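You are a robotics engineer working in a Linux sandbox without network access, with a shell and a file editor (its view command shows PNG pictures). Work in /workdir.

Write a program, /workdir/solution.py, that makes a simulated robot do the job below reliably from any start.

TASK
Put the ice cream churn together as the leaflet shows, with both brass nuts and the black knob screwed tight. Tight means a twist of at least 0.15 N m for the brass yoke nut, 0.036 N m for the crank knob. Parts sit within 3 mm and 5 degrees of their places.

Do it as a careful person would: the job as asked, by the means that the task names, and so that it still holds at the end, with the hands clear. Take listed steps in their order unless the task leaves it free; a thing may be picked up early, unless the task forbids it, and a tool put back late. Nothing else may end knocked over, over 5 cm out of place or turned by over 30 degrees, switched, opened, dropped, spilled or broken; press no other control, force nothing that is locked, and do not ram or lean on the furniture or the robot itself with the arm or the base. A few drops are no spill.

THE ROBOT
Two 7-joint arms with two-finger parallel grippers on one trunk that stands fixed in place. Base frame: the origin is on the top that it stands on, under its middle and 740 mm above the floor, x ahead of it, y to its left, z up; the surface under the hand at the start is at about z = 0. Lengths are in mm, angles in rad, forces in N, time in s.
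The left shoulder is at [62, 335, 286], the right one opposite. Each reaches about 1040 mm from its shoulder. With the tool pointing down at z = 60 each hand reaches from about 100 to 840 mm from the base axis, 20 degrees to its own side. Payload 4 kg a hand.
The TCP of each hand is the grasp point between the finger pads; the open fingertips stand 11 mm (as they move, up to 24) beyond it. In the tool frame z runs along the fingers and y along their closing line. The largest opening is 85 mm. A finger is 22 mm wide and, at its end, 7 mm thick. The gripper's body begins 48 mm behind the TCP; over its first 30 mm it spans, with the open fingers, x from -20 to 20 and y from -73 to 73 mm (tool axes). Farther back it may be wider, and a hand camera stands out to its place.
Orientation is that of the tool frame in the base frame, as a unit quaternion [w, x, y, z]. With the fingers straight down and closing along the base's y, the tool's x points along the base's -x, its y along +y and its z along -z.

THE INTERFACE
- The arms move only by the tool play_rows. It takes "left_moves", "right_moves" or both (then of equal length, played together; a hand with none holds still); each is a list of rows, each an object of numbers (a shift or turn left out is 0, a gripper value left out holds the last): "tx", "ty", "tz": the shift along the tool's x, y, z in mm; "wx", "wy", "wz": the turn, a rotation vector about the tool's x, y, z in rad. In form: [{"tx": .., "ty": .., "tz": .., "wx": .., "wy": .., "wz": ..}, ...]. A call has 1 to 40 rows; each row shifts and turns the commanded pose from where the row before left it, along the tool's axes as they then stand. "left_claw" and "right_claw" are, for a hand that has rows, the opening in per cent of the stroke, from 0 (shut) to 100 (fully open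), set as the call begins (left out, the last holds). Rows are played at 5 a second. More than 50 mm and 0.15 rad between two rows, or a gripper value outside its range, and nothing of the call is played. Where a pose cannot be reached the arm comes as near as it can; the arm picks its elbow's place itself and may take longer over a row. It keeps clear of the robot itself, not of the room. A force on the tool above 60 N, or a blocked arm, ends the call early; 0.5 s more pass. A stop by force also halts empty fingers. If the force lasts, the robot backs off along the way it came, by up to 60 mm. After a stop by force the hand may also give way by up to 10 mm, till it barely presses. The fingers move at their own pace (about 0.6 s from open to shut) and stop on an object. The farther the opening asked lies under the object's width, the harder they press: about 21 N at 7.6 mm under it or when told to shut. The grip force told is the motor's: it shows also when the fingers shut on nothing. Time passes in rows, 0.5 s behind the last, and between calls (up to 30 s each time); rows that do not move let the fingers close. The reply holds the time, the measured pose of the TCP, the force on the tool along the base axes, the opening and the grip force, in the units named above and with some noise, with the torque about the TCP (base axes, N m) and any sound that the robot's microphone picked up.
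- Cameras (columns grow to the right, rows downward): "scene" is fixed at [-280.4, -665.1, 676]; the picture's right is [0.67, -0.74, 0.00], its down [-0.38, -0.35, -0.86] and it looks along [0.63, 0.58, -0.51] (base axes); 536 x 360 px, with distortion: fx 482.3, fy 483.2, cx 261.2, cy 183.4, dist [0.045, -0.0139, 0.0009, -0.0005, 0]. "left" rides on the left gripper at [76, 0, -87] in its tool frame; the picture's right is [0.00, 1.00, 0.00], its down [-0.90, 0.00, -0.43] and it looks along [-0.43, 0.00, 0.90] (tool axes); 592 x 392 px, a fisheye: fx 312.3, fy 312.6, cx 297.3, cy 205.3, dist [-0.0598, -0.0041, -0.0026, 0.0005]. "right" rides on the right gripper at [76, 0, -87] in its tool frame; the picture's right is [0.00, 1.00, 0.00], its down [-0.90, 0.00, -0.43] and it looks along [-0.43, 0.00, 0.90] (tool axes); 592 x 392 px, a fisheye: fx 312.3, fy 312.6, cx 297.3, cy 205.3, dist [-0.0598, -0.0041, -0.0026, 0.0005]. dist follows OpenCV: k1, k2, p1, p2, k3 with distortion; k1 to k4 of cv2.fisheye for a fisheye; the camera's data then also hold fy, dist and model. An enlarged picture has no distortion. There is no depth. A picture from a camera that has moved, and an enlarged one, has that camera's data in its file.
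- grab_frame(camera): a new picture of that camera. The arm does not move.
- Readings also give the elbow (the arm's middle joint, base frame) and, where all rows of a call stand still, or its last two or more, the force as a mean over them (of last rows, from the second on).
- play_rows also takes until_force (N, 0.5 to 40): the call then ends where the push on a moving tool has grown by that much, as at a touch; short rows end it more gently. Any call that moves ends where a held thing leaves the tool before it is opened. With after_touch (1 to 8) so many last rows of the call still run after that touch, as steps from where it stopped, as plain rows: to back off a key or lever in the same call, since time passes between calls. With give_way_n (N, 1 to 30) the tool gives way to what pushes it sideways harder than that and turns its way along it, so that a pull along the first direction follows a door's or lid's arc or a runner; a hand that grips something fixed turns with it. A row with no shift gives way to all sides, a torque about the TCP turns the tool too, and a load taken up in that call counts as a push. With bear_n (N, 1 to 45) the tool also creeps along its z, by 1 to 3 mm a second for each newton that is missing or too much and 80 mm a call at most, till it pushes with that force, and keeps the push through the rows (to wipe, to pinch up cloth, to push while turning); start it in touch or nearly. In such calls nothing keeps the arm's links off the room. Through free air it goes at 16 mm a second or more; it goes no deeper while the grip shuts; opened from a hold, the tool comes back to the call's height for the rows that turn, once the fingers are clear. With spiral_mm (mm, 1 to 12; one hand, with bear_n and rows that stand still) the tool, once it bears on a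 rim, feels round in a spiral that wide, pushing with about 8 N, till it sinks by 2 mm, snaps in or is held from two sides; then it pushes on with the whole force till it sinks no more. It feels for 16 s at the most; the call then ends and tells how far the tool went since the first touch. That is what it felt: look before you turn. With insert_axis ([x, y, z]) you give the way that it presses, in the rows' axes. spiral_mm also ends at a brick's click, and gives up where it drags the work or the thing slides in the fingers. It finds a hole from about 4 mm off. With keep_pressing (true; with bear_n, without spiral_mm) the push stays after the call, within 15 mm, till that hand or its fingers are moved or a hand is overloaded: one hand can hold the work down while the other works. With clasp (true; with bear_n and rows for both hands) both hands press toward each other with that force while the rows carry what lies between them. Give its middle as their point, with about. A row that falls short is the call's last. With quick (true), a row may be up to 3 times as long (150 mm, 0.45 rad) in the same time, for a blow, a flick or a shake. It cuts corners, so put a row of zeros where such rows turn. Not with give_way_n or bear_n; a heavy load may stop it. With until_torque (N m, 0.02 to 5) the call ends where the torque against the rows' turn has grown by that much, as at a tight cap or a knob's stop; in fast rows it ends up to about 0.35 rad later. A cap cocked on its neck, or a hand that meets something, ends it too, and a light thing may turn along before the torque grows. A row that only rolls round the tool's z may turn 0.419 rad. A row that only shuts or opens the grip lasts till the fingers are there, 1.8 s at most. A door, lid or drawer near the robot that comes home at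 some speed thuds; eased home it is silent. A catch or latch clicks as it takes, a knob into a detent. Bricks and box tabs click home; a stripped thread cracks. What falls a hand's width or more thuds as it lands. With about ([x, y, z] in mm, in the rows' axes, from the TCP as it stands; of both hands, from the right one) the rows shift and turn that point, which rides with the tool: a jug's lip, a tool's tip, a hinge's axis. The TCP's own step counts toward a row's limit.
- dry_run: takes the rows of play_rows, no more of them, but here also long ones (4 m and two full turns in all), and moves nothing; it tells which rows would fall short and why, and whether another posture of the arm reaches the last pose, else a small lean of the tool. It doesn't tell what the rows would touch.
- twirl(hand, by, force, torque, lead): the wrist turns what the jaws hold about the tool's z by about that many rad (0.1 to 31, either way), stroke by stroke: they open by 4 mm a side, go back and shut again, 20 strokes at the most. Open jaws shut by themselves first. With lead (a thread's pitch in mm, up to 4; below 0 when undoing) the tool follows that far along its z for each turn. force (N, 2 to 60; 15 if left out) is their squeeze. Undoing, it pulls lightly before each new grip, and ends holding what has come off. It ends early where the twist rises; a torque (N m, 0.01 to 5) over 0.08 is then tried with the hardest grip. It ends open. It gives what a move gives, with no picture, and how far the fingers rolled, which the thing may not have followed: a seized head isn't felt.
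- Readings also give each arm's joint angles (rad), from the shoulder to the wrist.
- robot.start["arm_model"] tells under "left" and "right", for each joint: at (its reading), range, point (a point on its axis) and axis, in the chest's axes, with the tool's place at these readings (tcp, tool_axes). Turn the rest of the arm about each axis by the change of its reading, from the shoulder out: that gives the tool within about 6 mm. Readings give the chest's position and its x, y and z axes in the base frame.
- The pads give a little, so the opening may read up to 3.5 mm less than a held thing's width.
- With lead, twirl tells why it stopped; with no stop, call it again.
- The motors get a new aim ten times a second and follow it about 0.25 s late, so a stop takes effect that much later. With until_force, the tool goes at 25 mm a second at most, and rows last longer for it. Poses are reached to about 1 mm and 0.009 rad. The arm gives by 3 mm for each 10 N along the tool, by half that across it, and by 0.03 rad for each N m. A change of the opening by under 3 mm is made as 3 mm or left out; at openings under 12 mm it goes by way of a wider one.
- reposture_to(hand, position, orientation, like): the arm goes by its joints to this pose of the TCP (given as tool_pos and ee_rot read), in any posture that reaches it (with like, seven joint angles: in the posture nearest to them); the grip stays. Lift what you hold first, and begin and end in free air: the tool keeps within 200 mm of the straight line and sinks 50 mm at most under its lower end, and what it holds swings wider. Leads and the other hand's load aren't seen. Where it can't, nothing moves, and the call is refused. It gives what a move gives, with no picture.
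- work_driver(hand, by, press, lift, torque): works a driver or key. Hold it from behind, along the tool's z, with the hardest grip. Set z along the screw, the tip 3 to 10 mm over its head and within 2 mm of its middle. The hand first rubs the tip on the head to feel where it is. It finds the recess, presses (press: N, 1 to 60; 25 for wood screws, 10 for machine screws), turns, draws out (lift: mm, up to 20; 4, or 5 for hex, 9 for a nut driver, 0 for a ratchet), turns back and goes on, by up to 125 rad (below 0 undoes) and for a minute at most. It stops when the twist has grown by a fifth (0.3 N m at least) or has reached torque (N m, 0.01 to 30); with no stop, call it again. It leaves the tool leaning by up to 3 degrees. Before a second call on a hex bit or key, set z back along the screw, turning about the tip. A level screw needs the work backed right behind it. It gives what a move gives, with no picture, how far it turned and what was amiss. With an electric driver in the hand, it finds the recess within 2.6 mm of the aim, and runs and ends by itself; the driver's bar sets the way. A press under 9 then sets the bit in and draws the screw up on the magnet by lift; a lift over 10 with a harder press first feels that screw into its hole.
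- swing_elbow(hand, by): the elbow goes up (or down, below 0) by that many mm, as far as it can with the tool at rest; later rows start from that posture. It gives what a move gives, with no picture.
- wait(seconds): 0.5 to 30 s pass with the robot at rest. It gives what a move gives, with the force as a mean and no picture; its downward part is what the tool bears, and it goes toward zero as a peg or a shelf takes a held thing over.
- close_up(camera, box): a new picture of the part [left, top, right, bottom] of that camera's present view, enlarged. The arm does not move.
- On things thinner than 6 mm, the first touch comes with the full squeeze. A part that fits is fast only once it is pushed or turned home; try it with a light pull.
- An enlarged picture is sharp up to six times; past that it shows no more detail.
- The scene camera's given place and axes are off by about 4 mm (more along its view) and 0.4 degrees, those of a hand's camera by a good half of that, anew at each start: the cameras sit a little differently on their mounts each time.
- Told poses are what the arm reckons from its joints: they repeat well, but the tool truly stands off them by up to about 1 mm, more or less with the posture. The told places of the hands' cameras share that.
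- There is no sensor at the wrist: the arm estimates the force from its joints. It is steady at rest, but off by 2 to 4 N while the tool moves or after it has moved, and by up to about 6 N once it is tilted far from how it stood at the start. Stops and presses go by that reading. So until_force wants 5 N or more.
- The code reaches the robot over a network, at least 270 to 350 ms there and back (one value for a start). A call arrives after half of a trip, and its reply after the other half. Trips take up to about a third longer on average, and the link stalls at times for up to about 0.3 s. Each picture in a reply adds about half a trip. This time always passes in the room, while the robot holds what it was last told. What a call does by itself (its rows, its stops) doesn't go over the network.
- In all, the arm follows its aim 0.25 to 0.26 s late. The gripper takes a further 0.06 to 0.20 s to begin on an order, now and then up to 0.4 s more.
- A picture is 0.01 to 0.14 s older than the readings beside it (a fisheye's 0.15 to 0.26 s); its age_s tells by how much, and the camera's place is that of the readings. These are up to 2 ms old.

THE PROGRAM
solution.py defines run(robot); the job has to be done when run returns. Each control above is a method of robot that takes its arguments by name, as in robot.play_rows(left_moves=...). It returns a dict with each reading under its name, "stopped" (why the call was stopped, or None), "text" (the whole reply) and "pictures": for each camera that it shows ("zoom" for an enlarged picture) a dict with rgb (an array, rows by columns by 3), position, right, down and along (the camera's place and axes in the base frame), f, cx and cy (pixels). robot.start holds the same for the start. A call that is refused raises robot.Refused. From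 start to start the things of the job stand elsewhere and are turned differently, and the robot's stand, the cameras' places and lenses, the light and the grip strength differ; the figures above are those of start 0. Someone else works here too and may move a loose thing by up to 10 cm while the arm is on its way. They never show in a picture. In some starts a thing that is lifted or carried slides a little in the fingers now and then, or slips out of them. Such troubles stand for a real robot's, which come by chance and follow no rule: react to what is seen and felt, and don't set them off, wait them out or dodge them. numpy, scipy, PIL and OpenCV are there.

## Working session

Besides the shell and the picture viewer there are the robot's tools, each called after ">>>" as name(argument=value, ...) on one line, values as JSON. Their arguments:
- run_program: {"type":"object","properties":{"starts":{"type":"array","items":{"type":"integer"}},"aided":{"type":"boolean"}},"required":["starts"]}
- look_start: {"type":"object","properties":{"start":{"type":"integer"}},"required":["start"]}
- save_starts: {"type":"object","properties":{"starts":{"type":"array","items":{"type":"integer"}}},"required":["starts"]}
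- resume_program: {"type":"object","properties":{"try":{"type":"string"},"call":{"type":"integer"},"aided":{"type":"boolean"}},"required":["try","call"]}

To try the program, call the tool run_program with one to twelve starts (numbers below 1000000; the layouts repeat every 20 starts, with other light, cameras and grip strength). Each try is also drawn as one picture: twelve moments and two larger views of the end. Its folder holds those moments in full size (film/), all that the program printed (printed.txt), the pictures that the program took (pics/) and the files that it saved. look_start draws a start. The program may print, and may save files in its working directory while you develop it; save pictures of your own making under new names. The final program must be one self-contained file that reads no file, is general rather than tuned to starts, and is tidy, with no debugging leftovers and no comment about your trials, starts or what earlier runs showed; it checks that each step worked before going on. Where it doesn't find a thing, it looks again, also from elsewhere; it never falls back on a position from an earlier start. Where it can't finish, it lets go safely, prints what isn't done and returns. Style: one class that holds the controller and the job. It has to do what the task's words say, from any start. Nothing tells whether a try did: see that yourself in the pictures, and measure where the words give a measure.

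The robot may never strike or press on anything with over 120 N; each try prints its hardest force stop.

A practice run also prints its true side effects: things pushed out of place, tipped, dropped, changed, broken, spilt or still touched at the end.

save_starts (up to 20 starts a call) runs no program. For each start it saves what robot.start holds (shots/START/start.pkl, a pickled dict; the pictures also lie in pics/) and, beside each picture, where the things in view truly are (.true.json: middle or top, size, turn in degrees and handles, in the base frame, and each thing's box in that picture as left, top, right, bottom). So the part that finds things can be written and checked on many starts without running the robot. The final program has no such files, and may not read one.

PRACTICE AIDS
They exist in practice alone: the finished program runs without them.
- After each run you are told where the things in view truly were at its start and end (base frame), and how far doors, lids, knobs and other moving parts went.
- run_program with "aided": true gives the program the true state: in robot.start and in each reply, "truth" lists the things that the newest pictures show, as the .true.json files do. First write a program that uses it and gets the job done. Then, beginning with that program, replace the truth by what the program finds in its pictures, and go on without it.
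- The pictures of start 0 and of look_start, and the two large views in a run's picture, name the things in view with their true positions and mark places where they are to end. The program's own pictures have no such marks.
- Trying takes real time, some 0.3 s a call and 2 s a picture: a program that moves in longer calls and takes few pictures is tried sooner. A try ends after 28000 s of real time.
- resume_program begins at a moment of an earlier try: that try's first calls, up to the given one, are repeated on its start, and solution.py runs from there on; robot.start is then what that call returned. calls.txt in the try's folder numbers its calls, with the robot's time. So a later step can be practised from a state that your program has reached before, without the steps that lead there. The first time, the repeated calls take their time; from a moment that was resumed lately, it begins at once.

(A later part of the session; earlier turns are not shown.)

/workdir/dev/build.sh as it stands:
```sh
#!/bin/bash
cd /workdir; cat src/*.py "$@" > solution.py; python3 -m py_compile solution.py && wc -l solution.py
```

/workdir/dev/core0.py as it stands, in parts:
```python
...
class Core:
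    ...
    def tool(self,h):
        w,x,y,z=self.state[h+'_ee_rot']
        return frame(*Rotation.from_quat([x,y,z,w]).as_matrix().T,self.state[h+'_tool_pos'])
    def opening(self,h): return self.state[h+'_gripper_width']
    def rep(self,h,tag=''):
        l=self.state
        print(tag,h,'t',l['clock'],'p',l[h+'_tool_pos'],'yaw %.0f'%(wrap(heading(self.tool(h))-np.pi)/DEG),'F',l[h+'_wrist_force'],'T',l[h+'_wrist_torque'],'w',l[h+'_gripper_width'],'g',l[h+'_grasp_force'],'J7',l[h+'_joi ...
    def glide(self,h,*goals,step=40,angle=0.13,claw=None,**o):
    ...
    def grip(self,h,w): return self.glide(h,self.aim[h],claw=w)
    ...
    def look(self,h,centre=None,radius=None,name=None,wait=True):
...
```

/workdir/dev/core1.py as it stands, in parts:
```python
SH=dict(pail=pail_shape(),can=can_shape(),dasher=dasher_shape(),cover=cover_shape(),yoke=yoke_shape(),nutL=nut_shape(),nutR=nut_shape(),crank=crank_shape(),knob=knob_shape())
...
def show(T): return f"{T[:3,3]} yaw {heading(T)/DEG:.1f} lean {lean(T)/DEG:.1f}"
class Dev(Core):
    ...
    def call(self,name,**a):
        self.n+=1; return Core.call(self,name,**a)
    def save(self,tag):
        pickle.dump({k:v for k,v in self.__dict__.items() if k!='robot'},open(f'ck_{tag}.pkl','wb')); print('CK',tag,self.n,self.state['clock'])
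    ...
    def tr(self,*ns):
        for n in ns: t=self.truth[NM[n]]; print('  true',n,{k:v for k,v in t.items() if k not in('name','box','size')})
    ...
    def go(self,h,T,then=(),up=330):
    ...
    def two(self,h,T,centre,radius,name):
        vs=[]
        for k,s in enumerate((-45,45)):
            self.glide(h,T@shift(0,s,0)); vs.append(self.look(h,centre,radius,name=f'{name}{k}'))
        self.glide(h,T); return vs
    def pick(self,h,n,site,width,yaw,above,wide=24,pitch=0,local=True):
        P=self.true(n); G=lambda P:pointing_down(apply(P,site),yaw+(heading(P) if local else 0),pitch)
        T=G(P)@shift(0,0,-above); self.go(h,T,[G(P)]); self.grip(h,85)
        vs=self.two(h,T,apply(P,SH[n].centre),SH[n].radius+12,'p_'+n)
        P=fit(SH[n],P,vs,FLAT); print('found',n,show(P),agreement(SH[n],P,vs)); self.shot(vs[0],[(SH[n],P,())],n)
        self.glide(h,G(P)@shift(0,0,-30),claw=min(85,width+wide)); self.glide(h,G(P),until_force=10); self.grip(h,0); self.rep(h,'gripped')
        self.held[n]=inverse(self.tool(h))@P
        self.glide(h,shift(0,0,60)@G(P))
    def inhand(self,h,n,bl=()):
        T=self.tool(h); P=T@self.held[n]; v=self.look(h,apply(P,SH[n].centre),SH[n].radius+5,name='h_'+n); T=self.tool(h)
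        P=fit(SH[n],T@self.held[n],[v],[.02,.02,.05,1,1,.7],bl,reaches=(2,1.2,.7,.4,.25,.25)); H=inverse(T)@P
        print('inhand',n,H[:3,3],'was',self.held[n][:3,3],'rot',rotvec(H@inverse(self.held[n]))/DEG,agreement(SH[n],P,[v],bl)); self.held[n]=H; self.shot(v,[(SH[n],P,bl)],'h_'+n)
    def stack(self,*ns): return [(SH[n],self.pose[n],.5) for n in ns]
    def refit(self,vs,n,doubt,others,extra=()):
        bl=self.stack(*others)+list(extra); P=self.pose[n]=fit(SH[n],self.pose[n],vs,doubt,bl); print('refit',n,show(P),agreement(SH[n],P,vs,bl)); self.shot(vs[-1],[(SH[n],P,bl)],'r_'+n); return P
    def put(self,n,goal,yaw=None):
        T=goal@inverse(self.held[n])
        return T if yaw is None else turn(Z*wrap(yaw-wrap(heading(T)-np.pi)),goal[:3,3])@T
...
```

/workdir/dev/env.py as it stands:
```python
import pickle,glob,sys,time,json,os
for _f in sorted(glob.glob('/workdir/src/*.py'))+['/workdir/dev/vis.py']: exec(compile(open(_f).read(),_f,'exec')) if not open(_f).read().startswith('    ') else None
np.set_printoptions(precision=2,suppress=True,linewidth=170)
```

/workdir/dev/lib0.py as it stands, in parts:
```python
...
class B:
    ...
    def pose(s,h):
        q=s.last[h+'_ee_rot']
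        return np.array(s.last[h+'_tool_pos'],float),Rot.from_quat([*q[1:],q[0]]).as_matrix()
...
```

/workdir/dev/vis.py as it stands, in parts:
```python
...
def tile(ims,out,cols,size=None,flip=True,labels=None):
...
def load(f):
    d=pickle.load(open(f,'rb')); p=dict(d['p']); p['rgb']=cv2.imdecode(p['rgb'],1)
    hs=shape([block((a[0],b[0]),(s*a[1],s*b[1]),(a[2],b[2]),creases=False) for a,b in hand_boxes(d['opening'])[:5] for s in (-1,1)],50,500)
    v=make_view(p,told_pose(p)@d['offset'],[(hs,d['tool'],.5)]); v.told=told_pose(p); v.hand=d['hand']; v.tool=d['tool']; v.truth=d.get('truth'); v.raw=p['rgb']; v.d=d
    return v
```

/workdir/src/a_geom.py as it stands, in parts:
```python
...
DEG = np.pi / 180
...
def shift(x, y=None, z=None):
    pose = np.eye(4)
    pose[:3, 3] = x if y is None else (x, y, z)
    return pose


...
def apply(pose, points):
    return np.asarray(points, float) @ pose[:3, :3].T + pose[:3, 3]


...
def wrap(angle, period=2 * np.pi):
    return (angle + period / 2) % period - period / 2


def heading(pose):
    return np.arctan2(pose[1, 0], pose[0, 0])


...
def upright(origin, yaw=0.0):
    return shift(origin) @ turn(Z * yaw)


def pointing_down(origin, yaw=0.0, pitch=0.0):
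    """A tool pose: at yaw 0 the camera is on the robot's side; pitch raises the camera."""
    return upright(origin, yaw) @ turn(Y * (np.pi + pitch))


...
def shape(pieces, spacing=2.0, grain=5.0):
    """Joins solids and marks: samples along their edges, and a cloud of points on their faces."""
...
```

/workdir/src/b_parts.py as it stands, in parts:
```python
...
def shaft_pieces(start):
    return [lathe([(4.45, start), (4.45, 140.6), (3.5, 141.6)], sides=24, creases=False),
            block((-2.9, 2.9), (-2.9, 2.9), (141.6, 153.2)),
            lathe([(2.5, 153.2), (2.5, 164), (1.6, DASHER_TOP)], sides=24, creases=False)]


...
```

View /workdir/tmp/a.png

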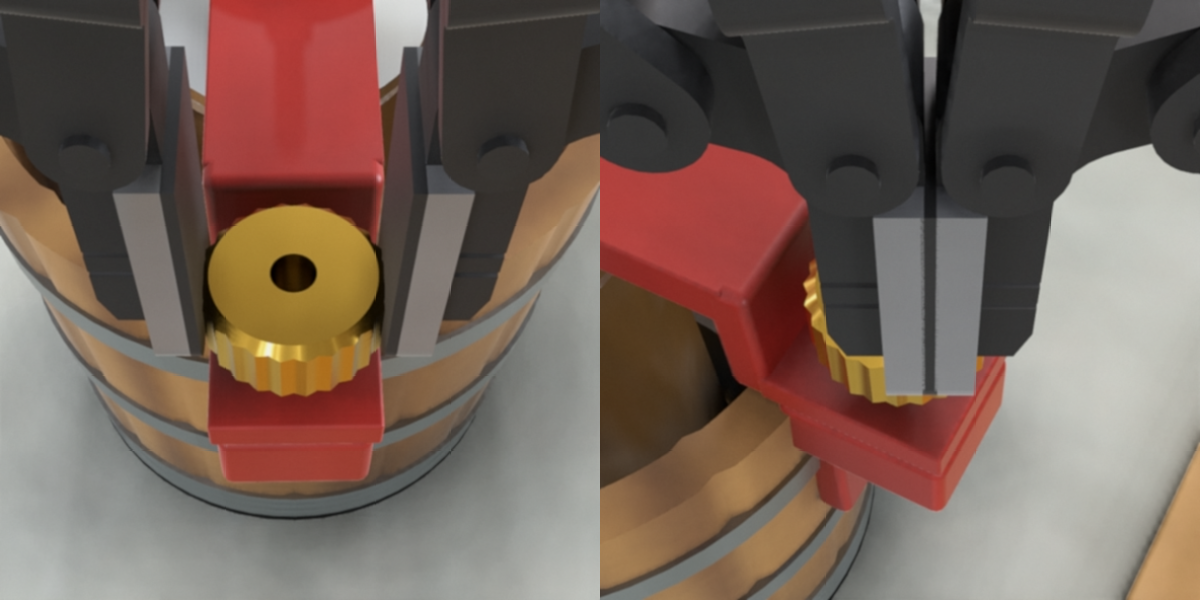

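```bash
cd /workdir && cat > dev/e5.py <<'EOF'
def run(robot):
    b=Dev(robot,'/workdir/runs/013_start5/ck_nuttouch.pkl'); t0=time.time(); h='right'; P=b.pose['pail']
    N=b.tool(h)@b.held['nutR']; top=apply(N,(0,0,17)); b.grip(h,40); b.glide(h,shift(0,0,20)@b.aim[h]); b.grip(h,0)
    T=pointing_down(top+[0,0,23.6+4],90*DEG); b.glide(h,T)
    def roll(a,**o):
        n=int(np.ceil(abs(a)/.41)); r=b.call('play_rows',right_moves=[dict(wz=a/n)]*n,**o); b.aim[h]=b.tool(h)
    roll(-4.7); b.rep(h,'back'); yaw=wrap(heading(b.tool(h))-np.pi)
    for k in range(9):
        b.glide(h,pointing_down(top+[0,0,23.6+2],yaw)); b.glide(h,pointing_down(top+[0,0,23.6-6],yaw),until_force=5,step=2); b.rep(h,'touch'); top[2]=b.tool(h)[2,3]-23.6
        roll(4.7,bear_n=6); b.rep(h,'spun'); b.glide(h,shift(0,0,4)@b.tool(h)); roll(-4.7); b.call('grab_frame',camera=h); b.tr('nutR','pail')
    b.save('spun')
    print(time.time()-t0)
EOF
dev/build.sh dev/core0.py dev/core1.py dev/e5.py
```

```text
651 solution.py
```

>>> resume_program(try="013_start5", call=180, aided=true)

```text
start 5: the program ran to its end; ended at 527 s after 59 calls; force stops 0; side effects: ic nut1 is still touched; picture: runs/014_start5/film.png
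truly, at the start (base frame, mm): ice cream pail middle [305.0, 63.0, 72.0], turned 91.0 degrees; cream can middle [460.0, 370.0, 63.0], turned -22.0 degrees; ice cream dasher middle [467.0, 262.0, 92.0], turned 97.0 degrees; can cover middle [300.0, 319.0, 21.0], turned -169.0 degrees; churn yoke middle [357.0, -235.0, 27.0], turned 0.0 degrees; ice cream crank middle [458.0, -157.0, 30.0], turned 88.0 degrees; brass yoke nut middle [294.0, 254.0, 18.0], turned -10.0 degrees; brass yoke nut middle [365.0, -78.0, 18.0], turned 53.0 degrees; crank knob middle [267.0, -86.0, 24.0], turned 55.0 degrees; right churn board middle [355.0, -175.0, 5.0], turned -90.0 degrees; churn leaflet middle [615.0, 60.0, 133.0], turned -90.0 degrees; small yellow t-shirt middle [483.0, 530.0, 38.0], its own corners (two of the hem, then the upper outer ends) [[483.0, 518.0, 27.0], [497.0, 536.0, 5.0], [424.0, 552.0, 5.0], [565.0, 570.0, 7.0]], the middle of its top edge [490.0, 591.0, 5.0], 18% lying open; ironing basket middle [480.0, 537.0, 23.0], turned 0.0 degrees; left churn board middle [368.0, 292.0, 5.0], turned -93.0 degrees
truly, at the end (base frame, mm): ice cream pail middle [305.0, 63.0, 72.0], turned 91.0 degrees; cream can middle [304.0, 63.0, 68.0], turned -74.0 degrees; ice cream dasher middle [305.0, 63.0, 101.0], turned 35.0 degrees; can cover middle [305.0, 63.0, 128.0], turned -138.0 degrees; churn yoke middle [306.0, 63.0, 142.0], turned 91.0 degrees; ice cream crank middle [458.0, -157.0, 30.0], turned 88.0 degrees; brass yoke nut middle [294.0, 254.0, 18.0], turned -10.0 degrees; brass yoke nut middle [306.0, -25.0, 139.0], turned -162.0 degrees; crank knob middle [267.0, -86.0, 24.0], turned 55.0 degrees; right churn board middle [355.0, -175.0, 5.0], turned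 -90.0 degrees; churn leaflet middle [615.0, 60.0, 133.0], turned -90.0 degrees; left churn board middle [368.0, 292.0, 5.0], turned -93.0 degrees; small yellow t-shirt middle [483.0, 530.0, 38.0], its own corners (two of the hem, then the upper outer ends) [[483.0, 518.0, 27.0], [497.0, 536.0, 5.0], [424.0, 552.0, 5.0], [565.0, 570.0, 7.0]], the middle of its top edge [490.0, 591.0, 5.0], 18% lying open; ironing basket middle [480.0, 537.0, 23.0], turned 0.0 degrees
rue pail {'centre': [305.0, 63.0, 72.0], 'yaw': 91.0, 'tilt': 0, 'foot_top_z': [0.0, 144.0]}
touch right t 461.9 p [306.3, -26.5, 173.3] yaw -1 F [0.9, -0.3, -3.5] T [-0.01, 0.15, 0.0] w 0.0 g 28.4 J7 1.129 ["stopped in row 4 (right hand): the force on the tool changed by as much as was asked; the commanded pose now lies on the row's line, as far along as the tool got"]
spun right t 469.7 p [306.9, -25.5, 172.4] yaw 90 F [-0.6, -1.3, 7.8] T [-0.19, 0.14, 0.1] w 0.0 g 28.2 J7 -2.698 []
  true nutR {'centre': [306.0, -25.0, 140.0], 'yaw': 28.0, 'tilt': 0, 'foot_top_z': [132.0, 149.0]}
  true pail {'centre': [305.0, 63.0, 72.0], 'yaw': 91.0, 'tilt': 0, 'foot_top_z': [0.0, 144.0]}
touch right t 478.7 p [306.4, -25.1, 172.8] yaw -1 F [0.7, -2.9, -3.6] T [0.56, 0.09, 0.15] w 0.0 g 29.0 J7 1.161 ["stopped in row 3 (right hand): the force on the tool changed by as much as was asked; the commanded pose now lies on the row's line, as far along as the tool got"]
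spun right t 486.5 p [306.2, -25.4, 172.1] yaw 90 F [-1.0, -5.0, 8.8] T [0.12, 0.2, 0.02] w 0.0 g 28.1 J7 -2.67 []
  true nutR {'centre': [306.0, -25.0, 140.0], 'yaw': -141.0, 'tilt': 0, 'foot_top_z': [131.0, 148.0]}
  true pail {'centre': [305.0, 63.0, 72.0], 'yaw': 91.0, 'tilt': 0, 'foot_top_z': [0.0, 144.0]}
touch right t 495.4 p [305.7, -26.5, 172.4] yaw -1 F [0.2, -1.3, -1.7] T [0.33, 0.04, 0.18] w 0.0 g 28.1 J7 1.129 ["stopped in row 3 (right hand): the force on the tool changed by as much as was asked; the commanded pose now lies on the row's line, as far along as the tool got"]
spun right t 503.2 p [306.8, -25.9, 171.6] yaw 90 F [1.1, -4.6, 4.0] T [0.24, 0.17, 0.05] w 0.0 g 28.0 J7 -2.698 []
  true nutR {'centre': [307.0, -25.0, 139.0], 'yaw': 25.0, 'tilt': 0, 'foot_top_z': [131.0, 148.0]}
  true pail {'centre': [305.0, 63.0, 72.0], 'yaw': 91.0, 'tilt': 0, 'foot_top_z': [0.0, 144.0]}
touch right t 512.1 p [305.6, -25.4, 171.9] yaw -1 F [0.1, 0.4, -1.8] T [-0.09, 0.06, 0.1] w 0.0 g 28.3 J7 1.164 ["stopped in row 3 (right hand): the force on the tool changed by as much as was asked; the commanded pose now lies on the row's line, as far along as the tool got"]
spun right t 520.0 p [305.9, -25.8, 171.0] yaw 90 F [0.2, -3.6, 5.8] T [0.07, 0.11, 0.0] w 0.0 g 28.7 J7 -2.662 []
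  true nutR {'centre': [306.0, -25.0, 139.0], 'yaw': -162.0, 'tilt': 0, 'foot_top_z': [130.0, 147.0]}
  true pail {'centre': [305.0, 63.0, 72.0], 'yaw': 91.0, 'tilt': 0, 'foot_top_z': [0.0, 144.0]}
CK spun 239 525.9
162.97221732139587
```

```bash
cd /workdir && cat $(ls -d runs/* | tail -1)/printed.txt | cut -c1-220 | grep -v pail | head -24
```

```text
back right t 375.1 p [307.2, -25.1, 181.3] yaw -0 F [0.2, -0.9, -2.5] T [0.08, 0.08, 0.04] w 0.0 g 28.9 J7 1.255 []
touch right t 377.7 p [306.2, -26.3, 176.7] yaw -1 F [2.7, -1.2, -2.0] T [0.36, 0.37, 0.06] w 0.0 g 28.5 J7 1.246 ["stopped in row 3 (right hand): the force on the tool changed by as much as was asked; the commanded pose
spun right t 385.5 p [306.3, -25.6, 176.0] yaw 90 F [0.5, -0.2, 4.8] T [0.09, 0.16, -0.09] w 0.0 g 28.7 J7 -2.594 []
  true nutR {'centre': [306.0, -25.0, 144.0], 'yaw': 166.0, 'tilt': 0, 'foot_top_z': [135.0, 152.0]}
touch right t 394.3 p [305.7, -25.1, 176.2] yaw -1 F [-1.1, -0.6, -2.6] T [0.08, -0.1, -0.03] w 0.0 g 28.7 J7 1.178 ["stopped in row 3 (right hand): the force on the tool changed by as much as was asked; the commanded po
spun right t 402.2 p [305.8, -26.0, 175.3] yaw 90 F [1.3, -4.5, 5.1] T [0.07, 0.21, -0.13] w 0.0 g 28.2 J7 -2.653 []
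  true nutR {'centre': [306.0, -25.0, 143.0], 'yaw': -100.0, 'tilt': 0, 'foot_top_z': [135.0, 152.0]}
touch right t 411.2 p [306.5, -25.1, 175.5] yaw -1 F [-1.0, -1.3, -2.5] T [0.29, -0.15, -0.05] w 0.0 g 28.4 J7 1.215 ["stopped in row 3 (right hand): the force on the tool changed by as much as was asked; the commanded p
spun right t 419.0 p [306.0, -25.5, 174.4] yaw 90 F [-0.8, -3.0, 7.4] T [0.26, 0.02, 0.02] w 0.0 g 28.8 J7 -2.616 []
  true nutR {'centre': [306.0, -25.0, 142.0], 'yaw': -4.0, 'tilt': 0, 'foot_top_z': [134.0, 151.0]}
touch right t 428.1 p [306.3, -25.4, 174.8] yaw -1 F [-0.8, -1.4, -2.0] T [0.37, -0.21, -0.03] w 0.0 g 28.8 J7 1.15 ["stopped in row 4 (right hand): the force on the tool changed by as much as was asked; the commanded po
spun right t 435.9 p [306.3, -26.1, 174.0] yaw 90 F [0.3, -2.0, 2.6] T [-0.02, 0.27, 0.05] w 0.0 g 28.5 J7 -2.683 []
  true nutR {'centre': [306.0, -25.0, 142.0], 'yaw': 94.0, 'tilt': 0, 'foot_top_z': [133.0, 150.0]}
touch right t 444.9 p [306.8, -25.6, 174.1] yaw -0 F [0.2, 1.0, -2.0] T [-0.12, 0.16, 0.16] w 0.0 g 28.0 J7 1.161 ["stopped in row 4 (right hand): the force on the tool changed by as much as was asked; the commanded pose
spun right t 452.7 p [306.5, -25.1, 173.2] yaw 90 F [-0.3, -1.8, 4.5] T [0.48, 0.13, -0.05] w 0.0 g 28.6 J7 -2.672 []
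  true nutR {'centre': [306.0, -25.0, 141.0], 'yaw': -162.0, 'tilt': 0, 'foot_top_z': [132.0, 149.0]}
touch right t 461.9 p [306.3, -26.5, 173.3] yaw -1 F [0.9, -0.3, -3.5] T [-0.01, 0.15, 0.0] w 0.0 g 28.4 J7 1.129 ["stopped in row 4 (right hand): the force on the tool changed by as much as was asked; the commanded pose
spun right t 469.7 p [306.9, -25.5, 172.4] yaw 90 F [-0.6, -1.3, 7.8] T [-0.19, 0.14, 0.1] w 0.0 g 28.2 J7 -2.698 []
  true nutR {'centre': [306.0, -25.0, 140.0], 'yaw': 28.0, 'tilt': 0, 'foot_top_z': [132.0, 149.0]}
touch right t 478.7 p [306.4, -25.1, 172.8] yaw -1 F [0.7, -2.9, -3.6] T [0.56, 0.09, 0.15] w 0.0 g 29.0 J7 1.161 ["stopped in row 3 (right hand): the force on the tool changed by as much as was asked; the commanded pose
spun right t 486.5 p [306.2, -25.4, 172.1] yaw 90 F [-1.0, -5.0, 8.8] T [0.12, 0.2, 0.02] w 0.0 g 28.1 J7 -2.67 []
  true nutR {'centre': [306.0, -25.0, 140.0], 'yaw': -141.0, 'tilt': 0, 'foot_top_z': [131.0, 148.0]}
touch right t 495.4 p [305.7, -26.5, 172.4] yaw -1 F [0.2, -1.3, -1.7] T [0.33, 0.04, 0.18] w 0.0 g 28.1 J7 1.129 ["stopped in row 3 (right hand): the force on the tool changed by as much as was asked; the commanded pose
spun right t 503.2 p [306.8, -25.9, 171.6] yaw 90 F [1.1, -4.6, 4.0] T [0.24, 0.17, 0.05] w 0.0 g 28.0 J7 -2.698 []
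```

```bash
cd /workdir
cat > dev/e6.py <<'EOF'
def run(robot):
    b=Dev(robot,'/workdir/runs/014_start5/ck_spun.pkl'); t0=time.time(); h='right'; P=b.pose['pail']
    S=np.array([306.3,-25.6,147.3]); A=lambda z,yaw:pointing_down(S+[0,0,23+z],(-89+yaw)*DEG)
    b.glide(h,A(6,18),claw=36); b.glide(h,A(-8,18)); b.rep(h,'low')
    for k in range(8):
        b.grip(h,0); r=b.call('wait',seconds=.5); print('g',b.opening(h),r['right_wrist_torque'],[x for x in r if 'mean' in x])
        out=[]
        for a in (12,6,0,-6,-12,-18):
            b.glide(h,A(-8,a)); T0=b.state['right_wrist_torque'][2]; r=b.call('wait',seconds=.5); out.append((T0,r['right_wrist_torque'][2],round(wrap(heading(b.tool(h))-np.pi)/DEG+89-a,1)))
        print(out); b.rep(h); b.grip(h,36); b.glide(h,A(-8,18)); b.call('grab_frame',camera=h); b.tr('nutR','pail'); 
        if k in(1,3): b.save(f'tight{k}')
    b.save('tight')
    print(time.time()-t0)
EOF
dev/build.sh dev/core0.py dev/core1.py dev/e6.py
```

```text
652 solution.py
```

>>> resume_program(try="014_start5", call=239, aided=true)

```text
start 5: the program ran to its end; ended at 697 s after 138 calls; force stops 0; side effects: none; picture: runs/015_start5/film.png
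truly, at the start (base frame, mm): ice cream pail middle [305.0, 63.0, 72.0], turned 91.0 degrees; cream can middle [460.0, 370.0, 63.0], turned -22.0 degrees; ice cream dasher middle [467.0, 262.0, 92.0], turned 97.0 degrees; can cover middle [300.0, 319.0, 21.0], turned -169.0 degrees; churn yoke middle [357.0, -235.0, 27.0], turned 0.0 degrees; ice cream crank middle [458.0, -157.0, 30.0], turned 88.0 degrees; brass yoke nut middle [294.0, 254.0, 18.0], turned -10.0 degrees; brass yoke nut middle [365.0, -78.0, 18.0], turned 53.0 degrees; crank knob middle [267.0, -86.0, 24.0], turned 55.0 degrees; right churn board middle [355.0, -175.0, 5.0], turned -90.0 degrees; churn leaflet middle [615.0, 60.0, 133.0], turned -90.0 degrees; small yellow t-shirt middle [483.0, 530.0, 38.0], its own corners (two of the hem, then the upper outer ends) [[483.0, 518.0, 27.0], [497.0, 536.0, 5.0], [424.0, 552.0, 5.0], [565.0, 570.0, 7.0]], the middle of its top edge [490.0, 591.0, 5.0], 18% lying open; ironing basket middle [480.0, 537.0, 23.0], turned 0.0 degrees; left churn board middle [368.0, 292.0, 5.0], turned -93.0 degrees
truly, at the end (base frame, mm): ice cream pail middle [305.0, 63.0, 72.0], turned 90.0 degrees; cream can middle [305.0, 63.0, 68.0], turned -74.0 degrees; ice cream dasher middle [306.0, 63.0, 101.0], turned 34.0 degrees; can cover middle [305.0, 63.0, 128.0], turned -139.0 degrees; churn yoke middle [306.0, 64.0, 142.0], turned 90.0 degrees; ice cream crank middle [458.0, -157.0, 30.0], turned 88.0 degrees; brass yoke nut middle [294.0, 254.0, 18.0], turned -10.0 degrees; brass yoke nut middle [306.0, -25.0, 138.0], turned 5.0 degrees; crank knob middle [267.0, -86.0, 24.0], turned 55.0 degrees; right churn board middle [355.0, -175.0, 5.0], turned -90.0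 degrees; churn leaflet middle [615.0, 60.0, 133.0], turned -90.0 degrees; left churn board middle [368.0, 292.0, 5.0], turned -93.0 degrees; small yellow t-shirt middle [483.0, 530.0, 38.0], its own corners (two of the hem, then the upper outer ends) [[483.0, 518.0, 27.0], [497.0, 536.0, 5.0], [424.0, 552.0, 5.0], [565.0, 570.0, 7.0]], the middle of its top edge [490.0, 591.0, 5.0], 18% lying open; ironing basket middle [480.0, 537.0, 23.0], turned 0.0 degrees
tre': [306.0, -25.0, 139.0], 'yaw': 49.0, 'tilt': 0, 'foot_top_z': [130.0, 147.0]}
  true pail {'centre': [305.0, 63.0, 72.0], 'yaw': 91.0, 'tilt': 0, 'foot_top_z': [0.0, 144.0]}
CK tight3 309 613.6
g 26.8 [0.14, -0.05, -0.01] ['left_mean force', 'right_mean force']
[(-0.13, -0.16, np.float64(-0.2)), (-0.02, -0.1, np.float64(-0.0)), (0.21, 0.11, np.float64(-0.1)), (0.27, 0.08, np.float64(0.1)), (0.39, 0.23, np.float64(0.3)), (0.18, 0.2, np.float64(0.2))]
 right t 631.3 p [306.0, -25.2, 161.9] yaw -107 F [0.7, -4.3, -4.7] T [0.37, 0.38, 0.2] w 26.8 g 38.2 J7 -0.48 []
  true nutR {'centre': [306.0, -25.0, 138.0], 'yaw': 21.0, 'tilt': 0, 'foot_top_z': [130.0, 147.0]}
  true pail {'centre': [305.0, 63.0, 72.0], 'yaw': 91.0, 'tilt': 0, 'foot_top_z': [0.0, 144.0]}
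g 26.8 [0.53, 0.14, 0.06] ['left_mean force', 'right_mean force']
[(0.17, 0.15, np.float64(-0.0)), (0.03, -0.1, np.float64(0.1)), (0.43, 0.15, np.float64(0.3)), (0.49, 0.21, np.float64(0.4)), (0.57, 0.24, np.float64(0.2)), (0.36, 0.22, np.float64(0.2))]
 right t 651.9 p [305.9, -24.8, 161.4] yaw -107 F [0.8, -0.2, -3.7] T [-0.11, -0.05, 0.22] w 26.8 g 38.6 J7 -0.483 []
  true nutR {'centre': [306.0, -25.0, 138.0], 'yaw': 9.0, 'tilt': 0, 'foot_top_z': [130.0, 147.0]}
  true pail {'centre': [305.0, 63.0, 72.0], 'yaw': 91.0, 'tilt': 0, 'foot_top_z': [0.0, 144.0]}
g 26.4 [-0.02, 0.25, 0.07] ['left_mean force', 'right_mean force']
[(0.38, 0.22, np.float64(0.4)), (0.24, 0.07, np.float64(0.1)), (0.29, 0.26, np.float64(0.1)), (0.27, 0.2, np.float64(0.1)), (0.46, 0.32, np.float64(0.4)), (0.38, 0.32, np.float64(0.2))]
 right t 672.5 p [306.2, -24.9, 161.4] yaw -107 F [1.2, -1.2, -2.7] T [0.1, 0.05, 0.32] w 26.8 g 38.4 J7 -0.48 []
  true nutR {'centre': [306.0, -25.0, 138.0], 'yaw': 7.0, 'tilt': 0, 'foot_top_z': [130.0, 147.0]}
  true pail {'centre': [305.0, 63.0, 72.0], 'yaw': 90.0, 'tilt': 0, 'foot_top_z': [0.0, 144.0]}
g 26.4 [0.07, 0.21, 0.19] ['left_mean force', 'right_mean force']
[(0.32, 0.25, np.float64(0.2)), (0.29, 0.13, np.float64(0.3)), (0.01, -0.03, np.float64(0.1)), (0.24, 0.13, np.float64(-0.1)), (0.41, 0.39, np.float64(0.3)), (0.46, 0.19, np.float64(0.2))]
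 right t 693.2 p [305.7, -25.5, 161.2] yaw -107 F [1.7, -1.6, -2.8] T [0.13, 0.2, 0.19] w 26.8 g 38.3 J7 -0.49 []
  true nutR {'centre': [306.0, -25.0, 138.0], 'yaw': 5.0, 'tilt': 0, 'foot_top_z': [130.0, 147.0]}
  true pail {'centre': [305.0, 63.0, 72.0], 'yaw': 90.0, 'tilt': 0, 'foot_top_z': [0.0, 144.0]}
CK tight 377 696.3
167.35013127326965
```

```bash
cd /workdir && cat $(ls -d runs/* | tail -1)/printed.txt | sed 's/np.float64//g' | cut -c1-220 | head -24
```

```text
low right t 530.3 p [305.8, -25.2, 161.5] yaw -71 F [0.5, -1.4, -2.0] T [0.28, 0.08, 0.34] w 35.9 g 0.1 J7 0.051 []
g 26.8 [0.06, -0.08, 0.06] ['left_mean force', 'right_mean force']
[(0.06, 0.05, (0.1)), (0.21, 0.19, (-0.4)), (0.08, 0.06, (-0.1)), (0.23, 0.19, (-0.3)), (0.08, 0.04, (-0.0)), (0.07, 0.06, (-0.2))]
 right t 547.5 p [306.5, -25.3, 161.2] yaw -107 F [-0.5, -2.4, -5.3] T [0.46, -0.24, 0.06] w 26.8 g 38.9 J7 -0.489 []
  true nutR {'centre': [306.0, -25.0, 139.0], 'yaw': 156.0, 'tilt': 0, 'foot_top_z': [130.0, 147.0]}
  true pail {'centre': [305.0, 63.0, 72.0], 'yaw': 91.0, 'tilt': 0, 'foot_top_z': [0.0, 144.0]}
g 26.4 [0.43, -0.15, -0.01] ['left_mean force', 'right_mean force']
[(0.11, 0.12, (0.1)), (0.11, 0.05, (-0.0)), (0.07, 0.06, (0.1)), (-0.03, -0.01, (-0.2)), (0.09, 0.08, (-0.0)), (0.04, 0.03, (-0.2))]
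 right t 568.1 p [306.2, -24.7, 161.8] yaw -107 F [1.7, 2.5, -1.8] T [-0.03, -0.22, 0.03] w 26.4 g 38.9 J7 -0.485 []
  true nutR {'centre': [306.0, -25.0, 139.0], 'yaw': 119.0, 'tilt': 0, 'foot_top_z': [130.0, 147.0]}
  true pail {'centre': [305.0, 63.0, 72.0], 'yaw': 91.0, 'tilt': 0, 'foot_top_z': [0.0, 144.0]}
CK tight1 275 571.3
g 26.4 [0.2, 0.09, -0.13] ['left_mean force', 'right_mean force']
[(0.23, 0.21, (-0.1)), (0.16, 0.14, (0.1)), (0.14, 0.12, (-0.0)), (0.17, 0.13, (-0.1)), (0.04, 0.03, (0.0)), (0.23, 0.22, (-0.2))]
 right t 589.1 p [306.1, -25.0, 161.7] yaw -107 F [1.5, -0.9, -4.3] T [0.14, 0.21, 0.22] w 26.4 g 39.0 J7 -0.483 []
  true nutR {'centre': [306.0, -25.0, 139.0], 'yaw': 84.0, 'tilt': 0, 'foot_top_z': [130.0, 147.0]}
  true pail {'centre': [305.0, 63.0, 72.0], 'yaw': 91.0, 'tilt': 0, 'foot_top_z': [0.0, 144.0]}
g 26.8 [0.34, -0.18, 0.2] ['left_mean force', 'right_mean force']
[(0.13, 0.07, (-0.1)), (-0.07, -0.1, (-0.4)), (-0.02, -0.05, (-0.0)), (-0.02, -0.02, (-0.1)), (-0.1, -0.11, (-0.0)), (-0.03, -0.04, (0.0))]
 right t 610.5 p [306.1, -25.2, 161.8] yaw -107 F [0.3, -0.4, -5.3] T [0.01, -0.1, -0.04] w 26.8 g 38.8 J7 -0.487 []
  true nutR {'centre': [306.0, -25.0, 139.0], 'yaw': 49.0, 'tilt': 0, 'foot_top_z': [130.0, 147.0]}
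  true pail {'centre': [305.0, 63.0, 72.0], 'yaw': 91.0, 'tilt': 0, 'foot_top_z': [0.0, 144.0]}
CK tight3 309 613.6
g 26.8 [0.14, -0.05, -0.01] ['left_mean force', 'right_mean force']
```

```bash
cd /workdir && cat > dev/e7.py <<'EOF'
def run(robot):
    b=Dev(robot,'/workdir/runs/015_start5/ck_tight3.pkl'); t0=time.time(); h='right'; P=b.pose['pail']
    S=np.array([306.3,-25.6,147.0]); A=lambda z,yaw:pointing_down(S+[0,0,23+z],(-89+yaw)*DEG)
    for k,(tq,f) in enumerate([(.2,15),(.2,15),(.2,15),(.3,40),(.5,60),(.5,60)]):
        b.glide(h,A(-12,15),claw=36); b.rep(h,'low'); 
        b.call('twirl',hand=h,by=.5,torque=tq,force=f,lead=1.0); b.rep(h,'twirl'); b.aim[h]=b.tool(h); b.call('grab_frame',camera=h); b.tr('nutR','pail')
    print(time.time()-t0)
EOF
dev/build.sh dev/core0.py dev/core1.py dev/e7.py
```

```text
646 solution.py
```

>>> resume_program(try="015_start5", call=309, aided=true)

```text
start 5: the program ran to its end; ended at 704 s after 18 calls; force stops 0; side effects: none; picture: runs/016_start5/film.png
truly, at the start (base frame, mm): ice cream pail middle [305.0, 63.0, 72.0], turned 91.0 degrees; cream can middle [460.0, 370.0, 63.0], turned -22.0 degrees; ice cream dasher middle [467.0, 262.0, 92.0], turned 97.0 degrees; can cover middle [300.0, 319.0, 21.0], turned -169.0 degrees; churn yoke middle [357.0, -235.0, 27.0], turned 0.0 degrees; ice cream crank middle [458.0, -157.0, 30.0], turned 88.0 degrees; brass yoke nut middle [294.0, 254.0, 18.0], turned -10.0 degrees; brass yoke nut middle [365.0, -78.0, 18.0], turned 53.0 degrees; crank knob middle [267.0, -86.0, 24.0], turned 55.0 degrees; right churn board middle [355.0, -175.0, 5.0], turned -90.0 degrees; churn leaflet middle [615.0, 60.0, 133.0], turned -90.0 degrees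; small yellow t-shirt middle [483.0, 530.0, 38.0], its own corners (two of the hem, then the upper outer ends) [[483.0, 518.0, 27.0], [497.0, 536.0, 5.0], [424.0, 552.0, 5.0], [565.0, 570.0, 7.0]], the middle of its top edge [490.0, 591.0, 5.0], 18% lying open; ironing basket middle [480.0, 537.0, 23.0], turned 0.0 degrees; left churn board middle [368.0, 292.0, 5.0], turned -93.0 degrees
truly, at the end (base frame, mm): ice cream pail middle [305.0, 62.0, 72.0], turned 91.0 degrees; cream can middle [305.0, 62.0, 68.0], turned -74.0 degrees; ice cream dasher middle [306.0, 63.0, 101.0], turned 34.0 degrees; can cover middle [305.0, 63.0, 128.0], turned -138.0 degrees; churn yoke middle [306.0, 64.0, 142.0], turned 91.0 degrees; ice cream crank middle [458.0, -157.0, 30.0], turned 88.0 degrees; brass yoke nut middle [294.0, 254.0, 18.0], turned -10.0 degrees; brass yoke nut middle [306.0, -26.0, 138.0], turned 9.0 degrees; crank knob middle [267.0, -86.0, 24.0], turned 55.0 degrees; right churn board middle [355.0, -175.0, 5.0], turned -90.0 degrees; churn leaflet middle [615.0, 60.0, 133.0], turned -90.0 degrees; left churn board middle [368.0, 292.0, 5.0], turned -93.0 degrees; small yellow t-shirt middle [483.0, 530.0, 38.0], its own corners (two of the hem, then the upper outer ends) [[483.0, 518.0, 27.0], [497.0, 536.0, 5.0], [424.0, 552.0, 5.0], [565.0, 570.0, 7.0]], the middle of its top edge [490.0, 591.0, 5.0], 18% lying open; ironing basket middle [480.0, 537.0, 23.0], turned 0.0 degrees
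]
twirl right t 641.6 p [306.3, -25.9, 157.8] yaw -82 F [1.1, -1.6, -4.9] T [0.32, 0.2, 0.01] w 40.5 g 0.1 J7 -0.096 ['fingers rolled: 0.035', 'strokes: 2', 'stopped: the twist at the wrist rose to the torque asked for']
  true nutR {'centre': [306.0, -25.0, 138.0], 'yaw': 23.0, 'tilt': 0, 'foot_top_z': [130.0, 147.0]}
  true pail {'centre': [305.0, 63.0, 72.0], 'yaw': 91.0, 'tilt': 0, 'foot_top_z': [0.0, 144.0]}
low right t 643.3 p [306.2, -25.8, 157.9] yaw -74 F [0.7, 0.1, -4.3] T [0.11, 0.1, 0.05] w 36.5 g 0.0 J7 0.017 []
twirl right t 655.2 p [306.2, -25.4, 158.0] yaw -82 F [0.2, -1.8, -2.9] T [0.21, -0.08, -0.05] w 40.5 g 0.2 J7 -0.079 ['fingers rolled: 0.035', 'strokes: 2', 'stopped: the twist at the wrist rose to the torque asked for']
  true nutR {'centre': [306.0, -25.0, 138.0], 'yaw': 23.0, 'tilt': 0, 'foot_top_z': [130.0, 147.0]}
  true pail {'centre': [305.0, 63.0, 72.0], 'yaw': 91.0, 'tilt': 0, 'foot_top_z': [0.0, 144.0]}
low right t 657.0 p [306.4, -25.5, 158.1] yaw -74 F [0.8, 0.1, -4.1] T [0.08, 0.03, 0.14] w 36.5 g 0.0 J7 0.035 []
twirl right t 669.7 p [306.2, -25.4, 157.8] yaw -86 F [1.3, 0.5, -2.9] T [0.0, 0.12, 0.06] w 40.5 g 0.0 J7 -0.122 ['fingers rolled: 0.017', 'strokes: 2', 'stopped: the twist at the wrist rose to the torque asked for']
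  true nutR {'centre': [306.0, -25.0, 138.0], 'yaw': 19.0, 'tilt': 0, 'foot_top_z': [130.0, 147.0]}
  true pail {'centre': [305.0, 63.0, 72.0], 'yaw': 91.0, 'tilt': 0, 'foot_top_z': [0.0, 144.0]}
low right t 671.6 p [306.2, -25.6, 158.1] yaw -74 F [0.7, 0.0, -2.3] T [0.08, -0.05, 0.19] w 36.5 g 0.1 J7 0.042 []
twirl right t 685.9 p [306.1, -25.2, 157.8] yaw -99 F [0.4, -0.5, -3.9] T [0.12, -0.01, 0.13] w 40.5 g 0.1 J7 -0.304 ['fingers rolled: 0.279', 'strokes: 2', 'stopped: the twist at the wrist rose to the torque asked for']
  true nutR {'centre': [306.0, -25.0, 138.0], 'yaw': 10.0, 'tilt': 0, 'foot_top_z': [130.0, 147.0]}
  true pail {'centre': [305.0, 63.0, 72.0], 'yaw': 91.0, 'tilt': 0, 'foot_top_z': [0.0, 144.0]}
low right t 688.1 p [306.7, -26.1, 157.5] yaw -74 F [-0.1, -0.3, -2.5] T [0.01, -0.13, 0.08] w 36.5 g 0.1 J7 0.059 []
twirl right t 703.2 p [306.1, -26.5, 157.3] yaw -111 F [-0.1, -0.9, -3.6] T [0.22, 0.08, -0.11] w 40.1 g 0.1 J7 -0.33 ['fingers rolled: 0.506', 'strokes: 2']
  true nutR {'centre': [306.0, -26.0, 138.0], 'yaw': 9.0, 'tilt': 0, 'foot_top_z': [130.0, 147.0]}
  true pail {'centre': [305.0, 62.0, 72.0], 'yaw': 91.0, 'tilt': 0, 'foot_top_z': [0.0, 144.0]}
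70.93564629554749
```

```bash
cd /workdir && cat $(ls -d runs/* | tail -1)/printed.txt | sed 's/np.float64//g' | cut -c1-320 | head -14
```

```text
low right t 615.2 p [306.0, -24.7, 157.0] yaw -74 F [0.0, -0.6, -2.8] T [0.26, 0.08, -0.02] w 35.5 g 0.1 J7 -0.012 []
twirl right t 627.5 p [306.3, -24.9, 157.1] yaw -98 F [-0.3, -1.5, -1.0] T [0.32, -0.05, 0.12] w 40.9 g 0.1 J7 -0.34 ['fingers rolled: 0.192', 'strokes: 2', 'stopped: the twist at the wrist rose to the torque asked for']
  true nutR {'centre': [306.0, -25.0, 138.0], 'yaw': 26.0, 'tilt': 0, 'foot_top_z': [130.0, 147.0]}
  true pail {'centre': [305.0, 63.0, 72.0], 'yaw': 91.0, 'tilt': 0, 'foot_top_z': [0.0, 144.0]}
low right t 629.7 p [305.9, -25.4, 157.8] yaw -74 F [1.7, -0.5, -3.3] T [0.22, 0.06, -0.29] w 35.9 g 0.1 J7 0.003 []
twirl right t 641.6 p [306.3, -25.9, 157.8] yaw -82 F [1.1, -1.6, -4.9] T [0.32, 0.2, 0.01] w 40.5 g 0.1 J7 -0.096 ['fingers rolled: 0.035', 'strokes: 2', 'stopped: the twist at the wrist rose to the torque asked for']
  true nutR {'centre': [306.0, -25.0, 138.0], 'yaw': 23.0, 'tilt': 0, 'foot_top_z': [130.0, 147.0]}
  true pail {'centre': [305.0, 63.0, 72.0], 'yaw': 91.0, 'tilt': 0, 'foot_top_z': [0.0, 144.0]}
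low right t 643.3 p [306.2, -25.8, 157.9] yaw -74 F [0.7, 0.1, -4.3] T [0.11, 0.1, 0.05] w 36.5 g 0.0 J7 0.017 []
twirl right t 655.2 p [306.2, -25.4, 158.0] yaw -82 F [0.2, -1.8, -2.9] T [0.21, -0.08, -0.05] w 40.5 g 0.2 J7 -0.079 ['fingers rolled: 0.035', 'strokes: 2', 'stopped: the twist at the wrist rose to the torque asked for']
  true nutR {'centre': [306.0, -25.0, 138.0], 'yaw': 23.0, 'tilt': 0, 'foot_top_z': [130.0, 147.0]}
  true pail {'centre': [305.0, 63.0, 72.0], 'yaw': 91.0, 'tilt': 0, 'foot_top_z': [0.0, 144.0]}
low right t 657.0 p [306.4, -25.5, 158.1] yaw -74 F [0.8, 0.1, -4.1] T [0.08, 0.03, 0.14] w 36.5 g 0.0 J7 0.035 []
twirl right t 669.7 p [306.2, -25.4, 157.8] yaw -86 F [1.3, 0.5, -2.9] T [0.0, 0.12, 0.06] w 40.5 g 0.0 J7 -0.122 ['fingers rolled: 0.017', 'strokes: 2', 'stopped: the twist at the wrist rose to the torque asked for']
```

```bash
cd /workdir
cat > dev/e8.py <<'EOF'
def run(robot):
    b=Dev(robot,'/workdir/runs/015_start5/ck_tight.pkl'); t0=time.time(); h='right'; P=b.pose['pail']
    b.glide(h,shift(0,0,40)@b.aim[h],claw=40); b.glide(h,shift(0,0,40)@b.aim[h],claw=85)
    D=b.pose['dasher']; D[2,3]=18; tip=apply(D,(0,0,165)); b.pose['yoke'][2,3]=124
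    T=pointing_down(tip+[0,0,40],-60*DEG); b.go(h,T,up=240); vs=b.two(h,T,tip-[0,0,10],22,'t_shaft')
    SH['shaft']=shape(shaft_pieces(138),.7); b.pose['shaft']=D.copy(); b.refit(vs,'shaft',[.005,.005,.2,2,2,1],['yoke']); b.tr('dasher')
    b.pick(h,'crank',(0,0,25.5),24,0,70,wide=20); b.inhand(h,'crank')
    D=b.pose['shaft']; 
    goal=upright(apply(D,(0,0,141.6)),heading(D)-90*DEG); T=b.put('crank',goal); print(show(T))
    b.go(h,shift(0,0,30)@T,[T],up=260); b.inhand(h,'crank',b.stack('yoke','shaft')); T=b.put('crank',goal); b.glide(h,shift(0,0,26)@T); b.look(h,tip,30,name='k_over'); b.save('crankover')
    b.glide(h,shift(0,0,-4)@T,until_force=6,step=4); b.rep(h,'crank down'); print(show(b.tool(h)@b.held['crank'])); b.look(h,tip,30,name='k_down'); b.tr('crank','dasher'); b.save('crankdown')
    print(time.time()-t0)
EOF
dev/build.sh dev/core0.py dev/core1.py dev/e8.py
```

```text
651 solution.py
```

>>> resume_program(try="015_start5", call=377, aided=true)

```text
start 5: the program ran to its end; ended at 756 s after 41 calls; force stops 0; side effects: ic crank is still touched; picture: runs/017_start5/film.png
truly, at the start (base frame, mm): ice cream pail middle [305.0, 63.0, 72.0], turned 91.0 degrees; cream can middle [460.0, 370.0, 63.0], turned -22.0 degrees; ice cream dasher middle [467.0, 262.0, 92.0], turned 97.0 degrees; can cover middle [300.0, 319.0, 21.0], turned -169.0 degrees; churn yoke middle [357.0, -235.0, 27.0], turned 0.0 degrees; ice cream crank middle [458.0, -157.0, 30.0], turned 88.0 degrees; brass yoke nut middle [294.0, 254.0, 18.0], turned -10.0 degrees; brass yoke nut middle [365.0, -78.0, 18.0], turned 53.0 degrees; crank knob middle [267.0, -86.0, 24.0], turned 55.0 degrees; right churn board middle [355.0, -175.0, 5.0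], turned -90.0 degrees; churn leaflet middle [615.0, 60.0, 133.0], turned -90.0 degrees; small yellow t-shirt middle [483.0, 530.0, 38.0], its own corners (two of the hem, then the upper outer ends) [[483.0, 518.0, 27.0], [497.0, 536.0, 5.0], [424.0, 552.0, 5.0], [565.0, 570.0, 7.0]], the middle of its top edge [490.0, 591.0, 5.0], 18% lying open; ironing basket middle [480.0, 537.0, 23.0], turned 0.0 degrees; left churn board middle [368.0, 292.0, 5.0], turned -93.0 degrees
truly, at the end (base frame, mm): ice cream pail middle [305.0, 63.0, 72.0], turned 90.0 degrees; cream can middle [305.0, 63.0, 68.0], turned -74.0 degrees; ice cream dasher middle [306.0, 63.0, 101.0], turned 34.0 degrees; can cover middle [305.0, 63.0, 128.0], turned -139.0 degrees; churn yoke middle [306.0, 64.0, 142.0], turned 90.0 degrees; ice cream crank middle [321.0, 41.0, 180.0], turned -55.0 degrees; brass yoke nut middle [294.0, 254.0, 18.0], turned -10.0 degrees; brass yoke nut middle [306.0, -25.0, 138.0], turned 5.0 degrees; crank knob middle [267.0, -86.0, 24.0], turned 55.0 degrees; left churn board middle [368.0, 292.0, 5.0], turned -93.0 degrees; right churn board middle [355.0, -175.0, 5.0], turned -90.0 degrees; churn leaflet middle [615.0, 60.0, 133.0], turned -90.0 degrees; small yellow t-shirt middle [483.0, 530.0, 38.0], its own corners (two of the hem, then the upper outer ends) [[483.0, 518.0, 27.0], [497.0, 536.0, 5.0], [424.0, 552.0, 5.0], [565.0, 570.0, 7.0]], the middle of its top edge [490.0, 591.0, 5.0], 18% lying open; ironing basket middle [480.0, 537.0, 23.0], turned 0.0 degrees
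refit shaft [306.35  62.54  18.67] yaw 34.3 lean 0.1 (np.float64(0.6554027320337166), np.float64(139.00666292540137))
  true dasher {'centre': [306.0, 63.0, 101.0], 'yaw': 34.0, 'tilt': 0, 'foot_top_z': [18.0, 183.0]}
DRY right hand would fall short: row 3, 4, 5 (row 3: joint 6, 7 at its end (1 is at the shoulder); short by 21.0 mm and 0.175 rad; another posture of the arm reaches the last pose)
found crank [ 456.89 -184.17    9.06] yaw 87.7 lean 0.1 (np.float64(0.6050815086882665), np.float64(667.8090186619302))
gripped right t 734.1 p [455.4, -183.7, 33.1] yaw 88 F [0.7, -0.4, -1.8] T [0.1, 0.03, 0.23] w 23.9 g 39.1 J7 -2.517 []
inhand crank [ 0.36 -0.25 23.7 ] was [ 0.45 -1.54 24.04] rot [-0.29  0.29  0.96] (np.float64(0.6237289250269661), np.float64(203.76818411852946))
[306.43  62.68 183.97] yaw 125.3 lean 179.6
DRY right hand would fall short: row 3, 4, 5 (row 3: joint 6, 7 at its end (1 is at the shoulder); short by 88.0 mm and 0.768 rad; another posture of the arm reaches the last pose)
inhand crank [-0.55  0.16 23.46] was [ 0.36 -0.25 23.7 ] rot [0.12 0.8  0.9 ] (np.float64(0.5707108887932496), np.float64(197.53071334746994))
CK crankover 415 751.0
crank down right t 754.3 p [305.1, 64.2, 183.5] yaw -54 F [-0.4, -0.8, -1.3] T [0.18, 0.03, 0.22] w 23.9 g 38.5 J7 0.325 ["stopped in row 8 (right hand): the force on the tool changed by as much as was asked; the commanded pose now lies on the row's line, as far along as the tool got"]
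[305.59  63.41 160.05] yaw -56.1 lean 0.4
  true crank {'centre': [321.0, 41.0, 180.0], 'yaw': -55.0, 'tilt': 0, 'foot_top_z': [159.0, 201.0]}
  true dasher {'centre': [306.0, 63.0, 101.0], 'yaw': 34.0, 'tilt': 0, 'foot_top_z': [18.0, 183.0]}
CK crankdown 418 755.8
39.0907678604126
```

```bash
cd /workdir && cat > dev/ov.py <<'EOF'
exec(open('/workdir/dev/env.py').read())
d=sys.argv[1] if len(sys.argv)>1 and sys.argv[1].startswith('runs') else sorted(glob.glob('runs/*'))[-1]
fs=[f for a in sys.argv[1:] if not a.startswith('runs') for f in sorted(glob.glob(d+'/'+a))]
tile([cv2.imread(f) if f.endswith('png') else load(f).raw[::-1,::-1,::-1].copy() for f in fs],'tmp/a.png',min(len(fs),3 if len(fs)<=6 else 4),480 if len(fs)<=6 else 380,flip=False,labels=[f.split('/')[-1][:-4] for f in fs])
EOF
python3 dev/ov.py 'o*.png' 'k_*.pkl'
```

```text
(no output)
```

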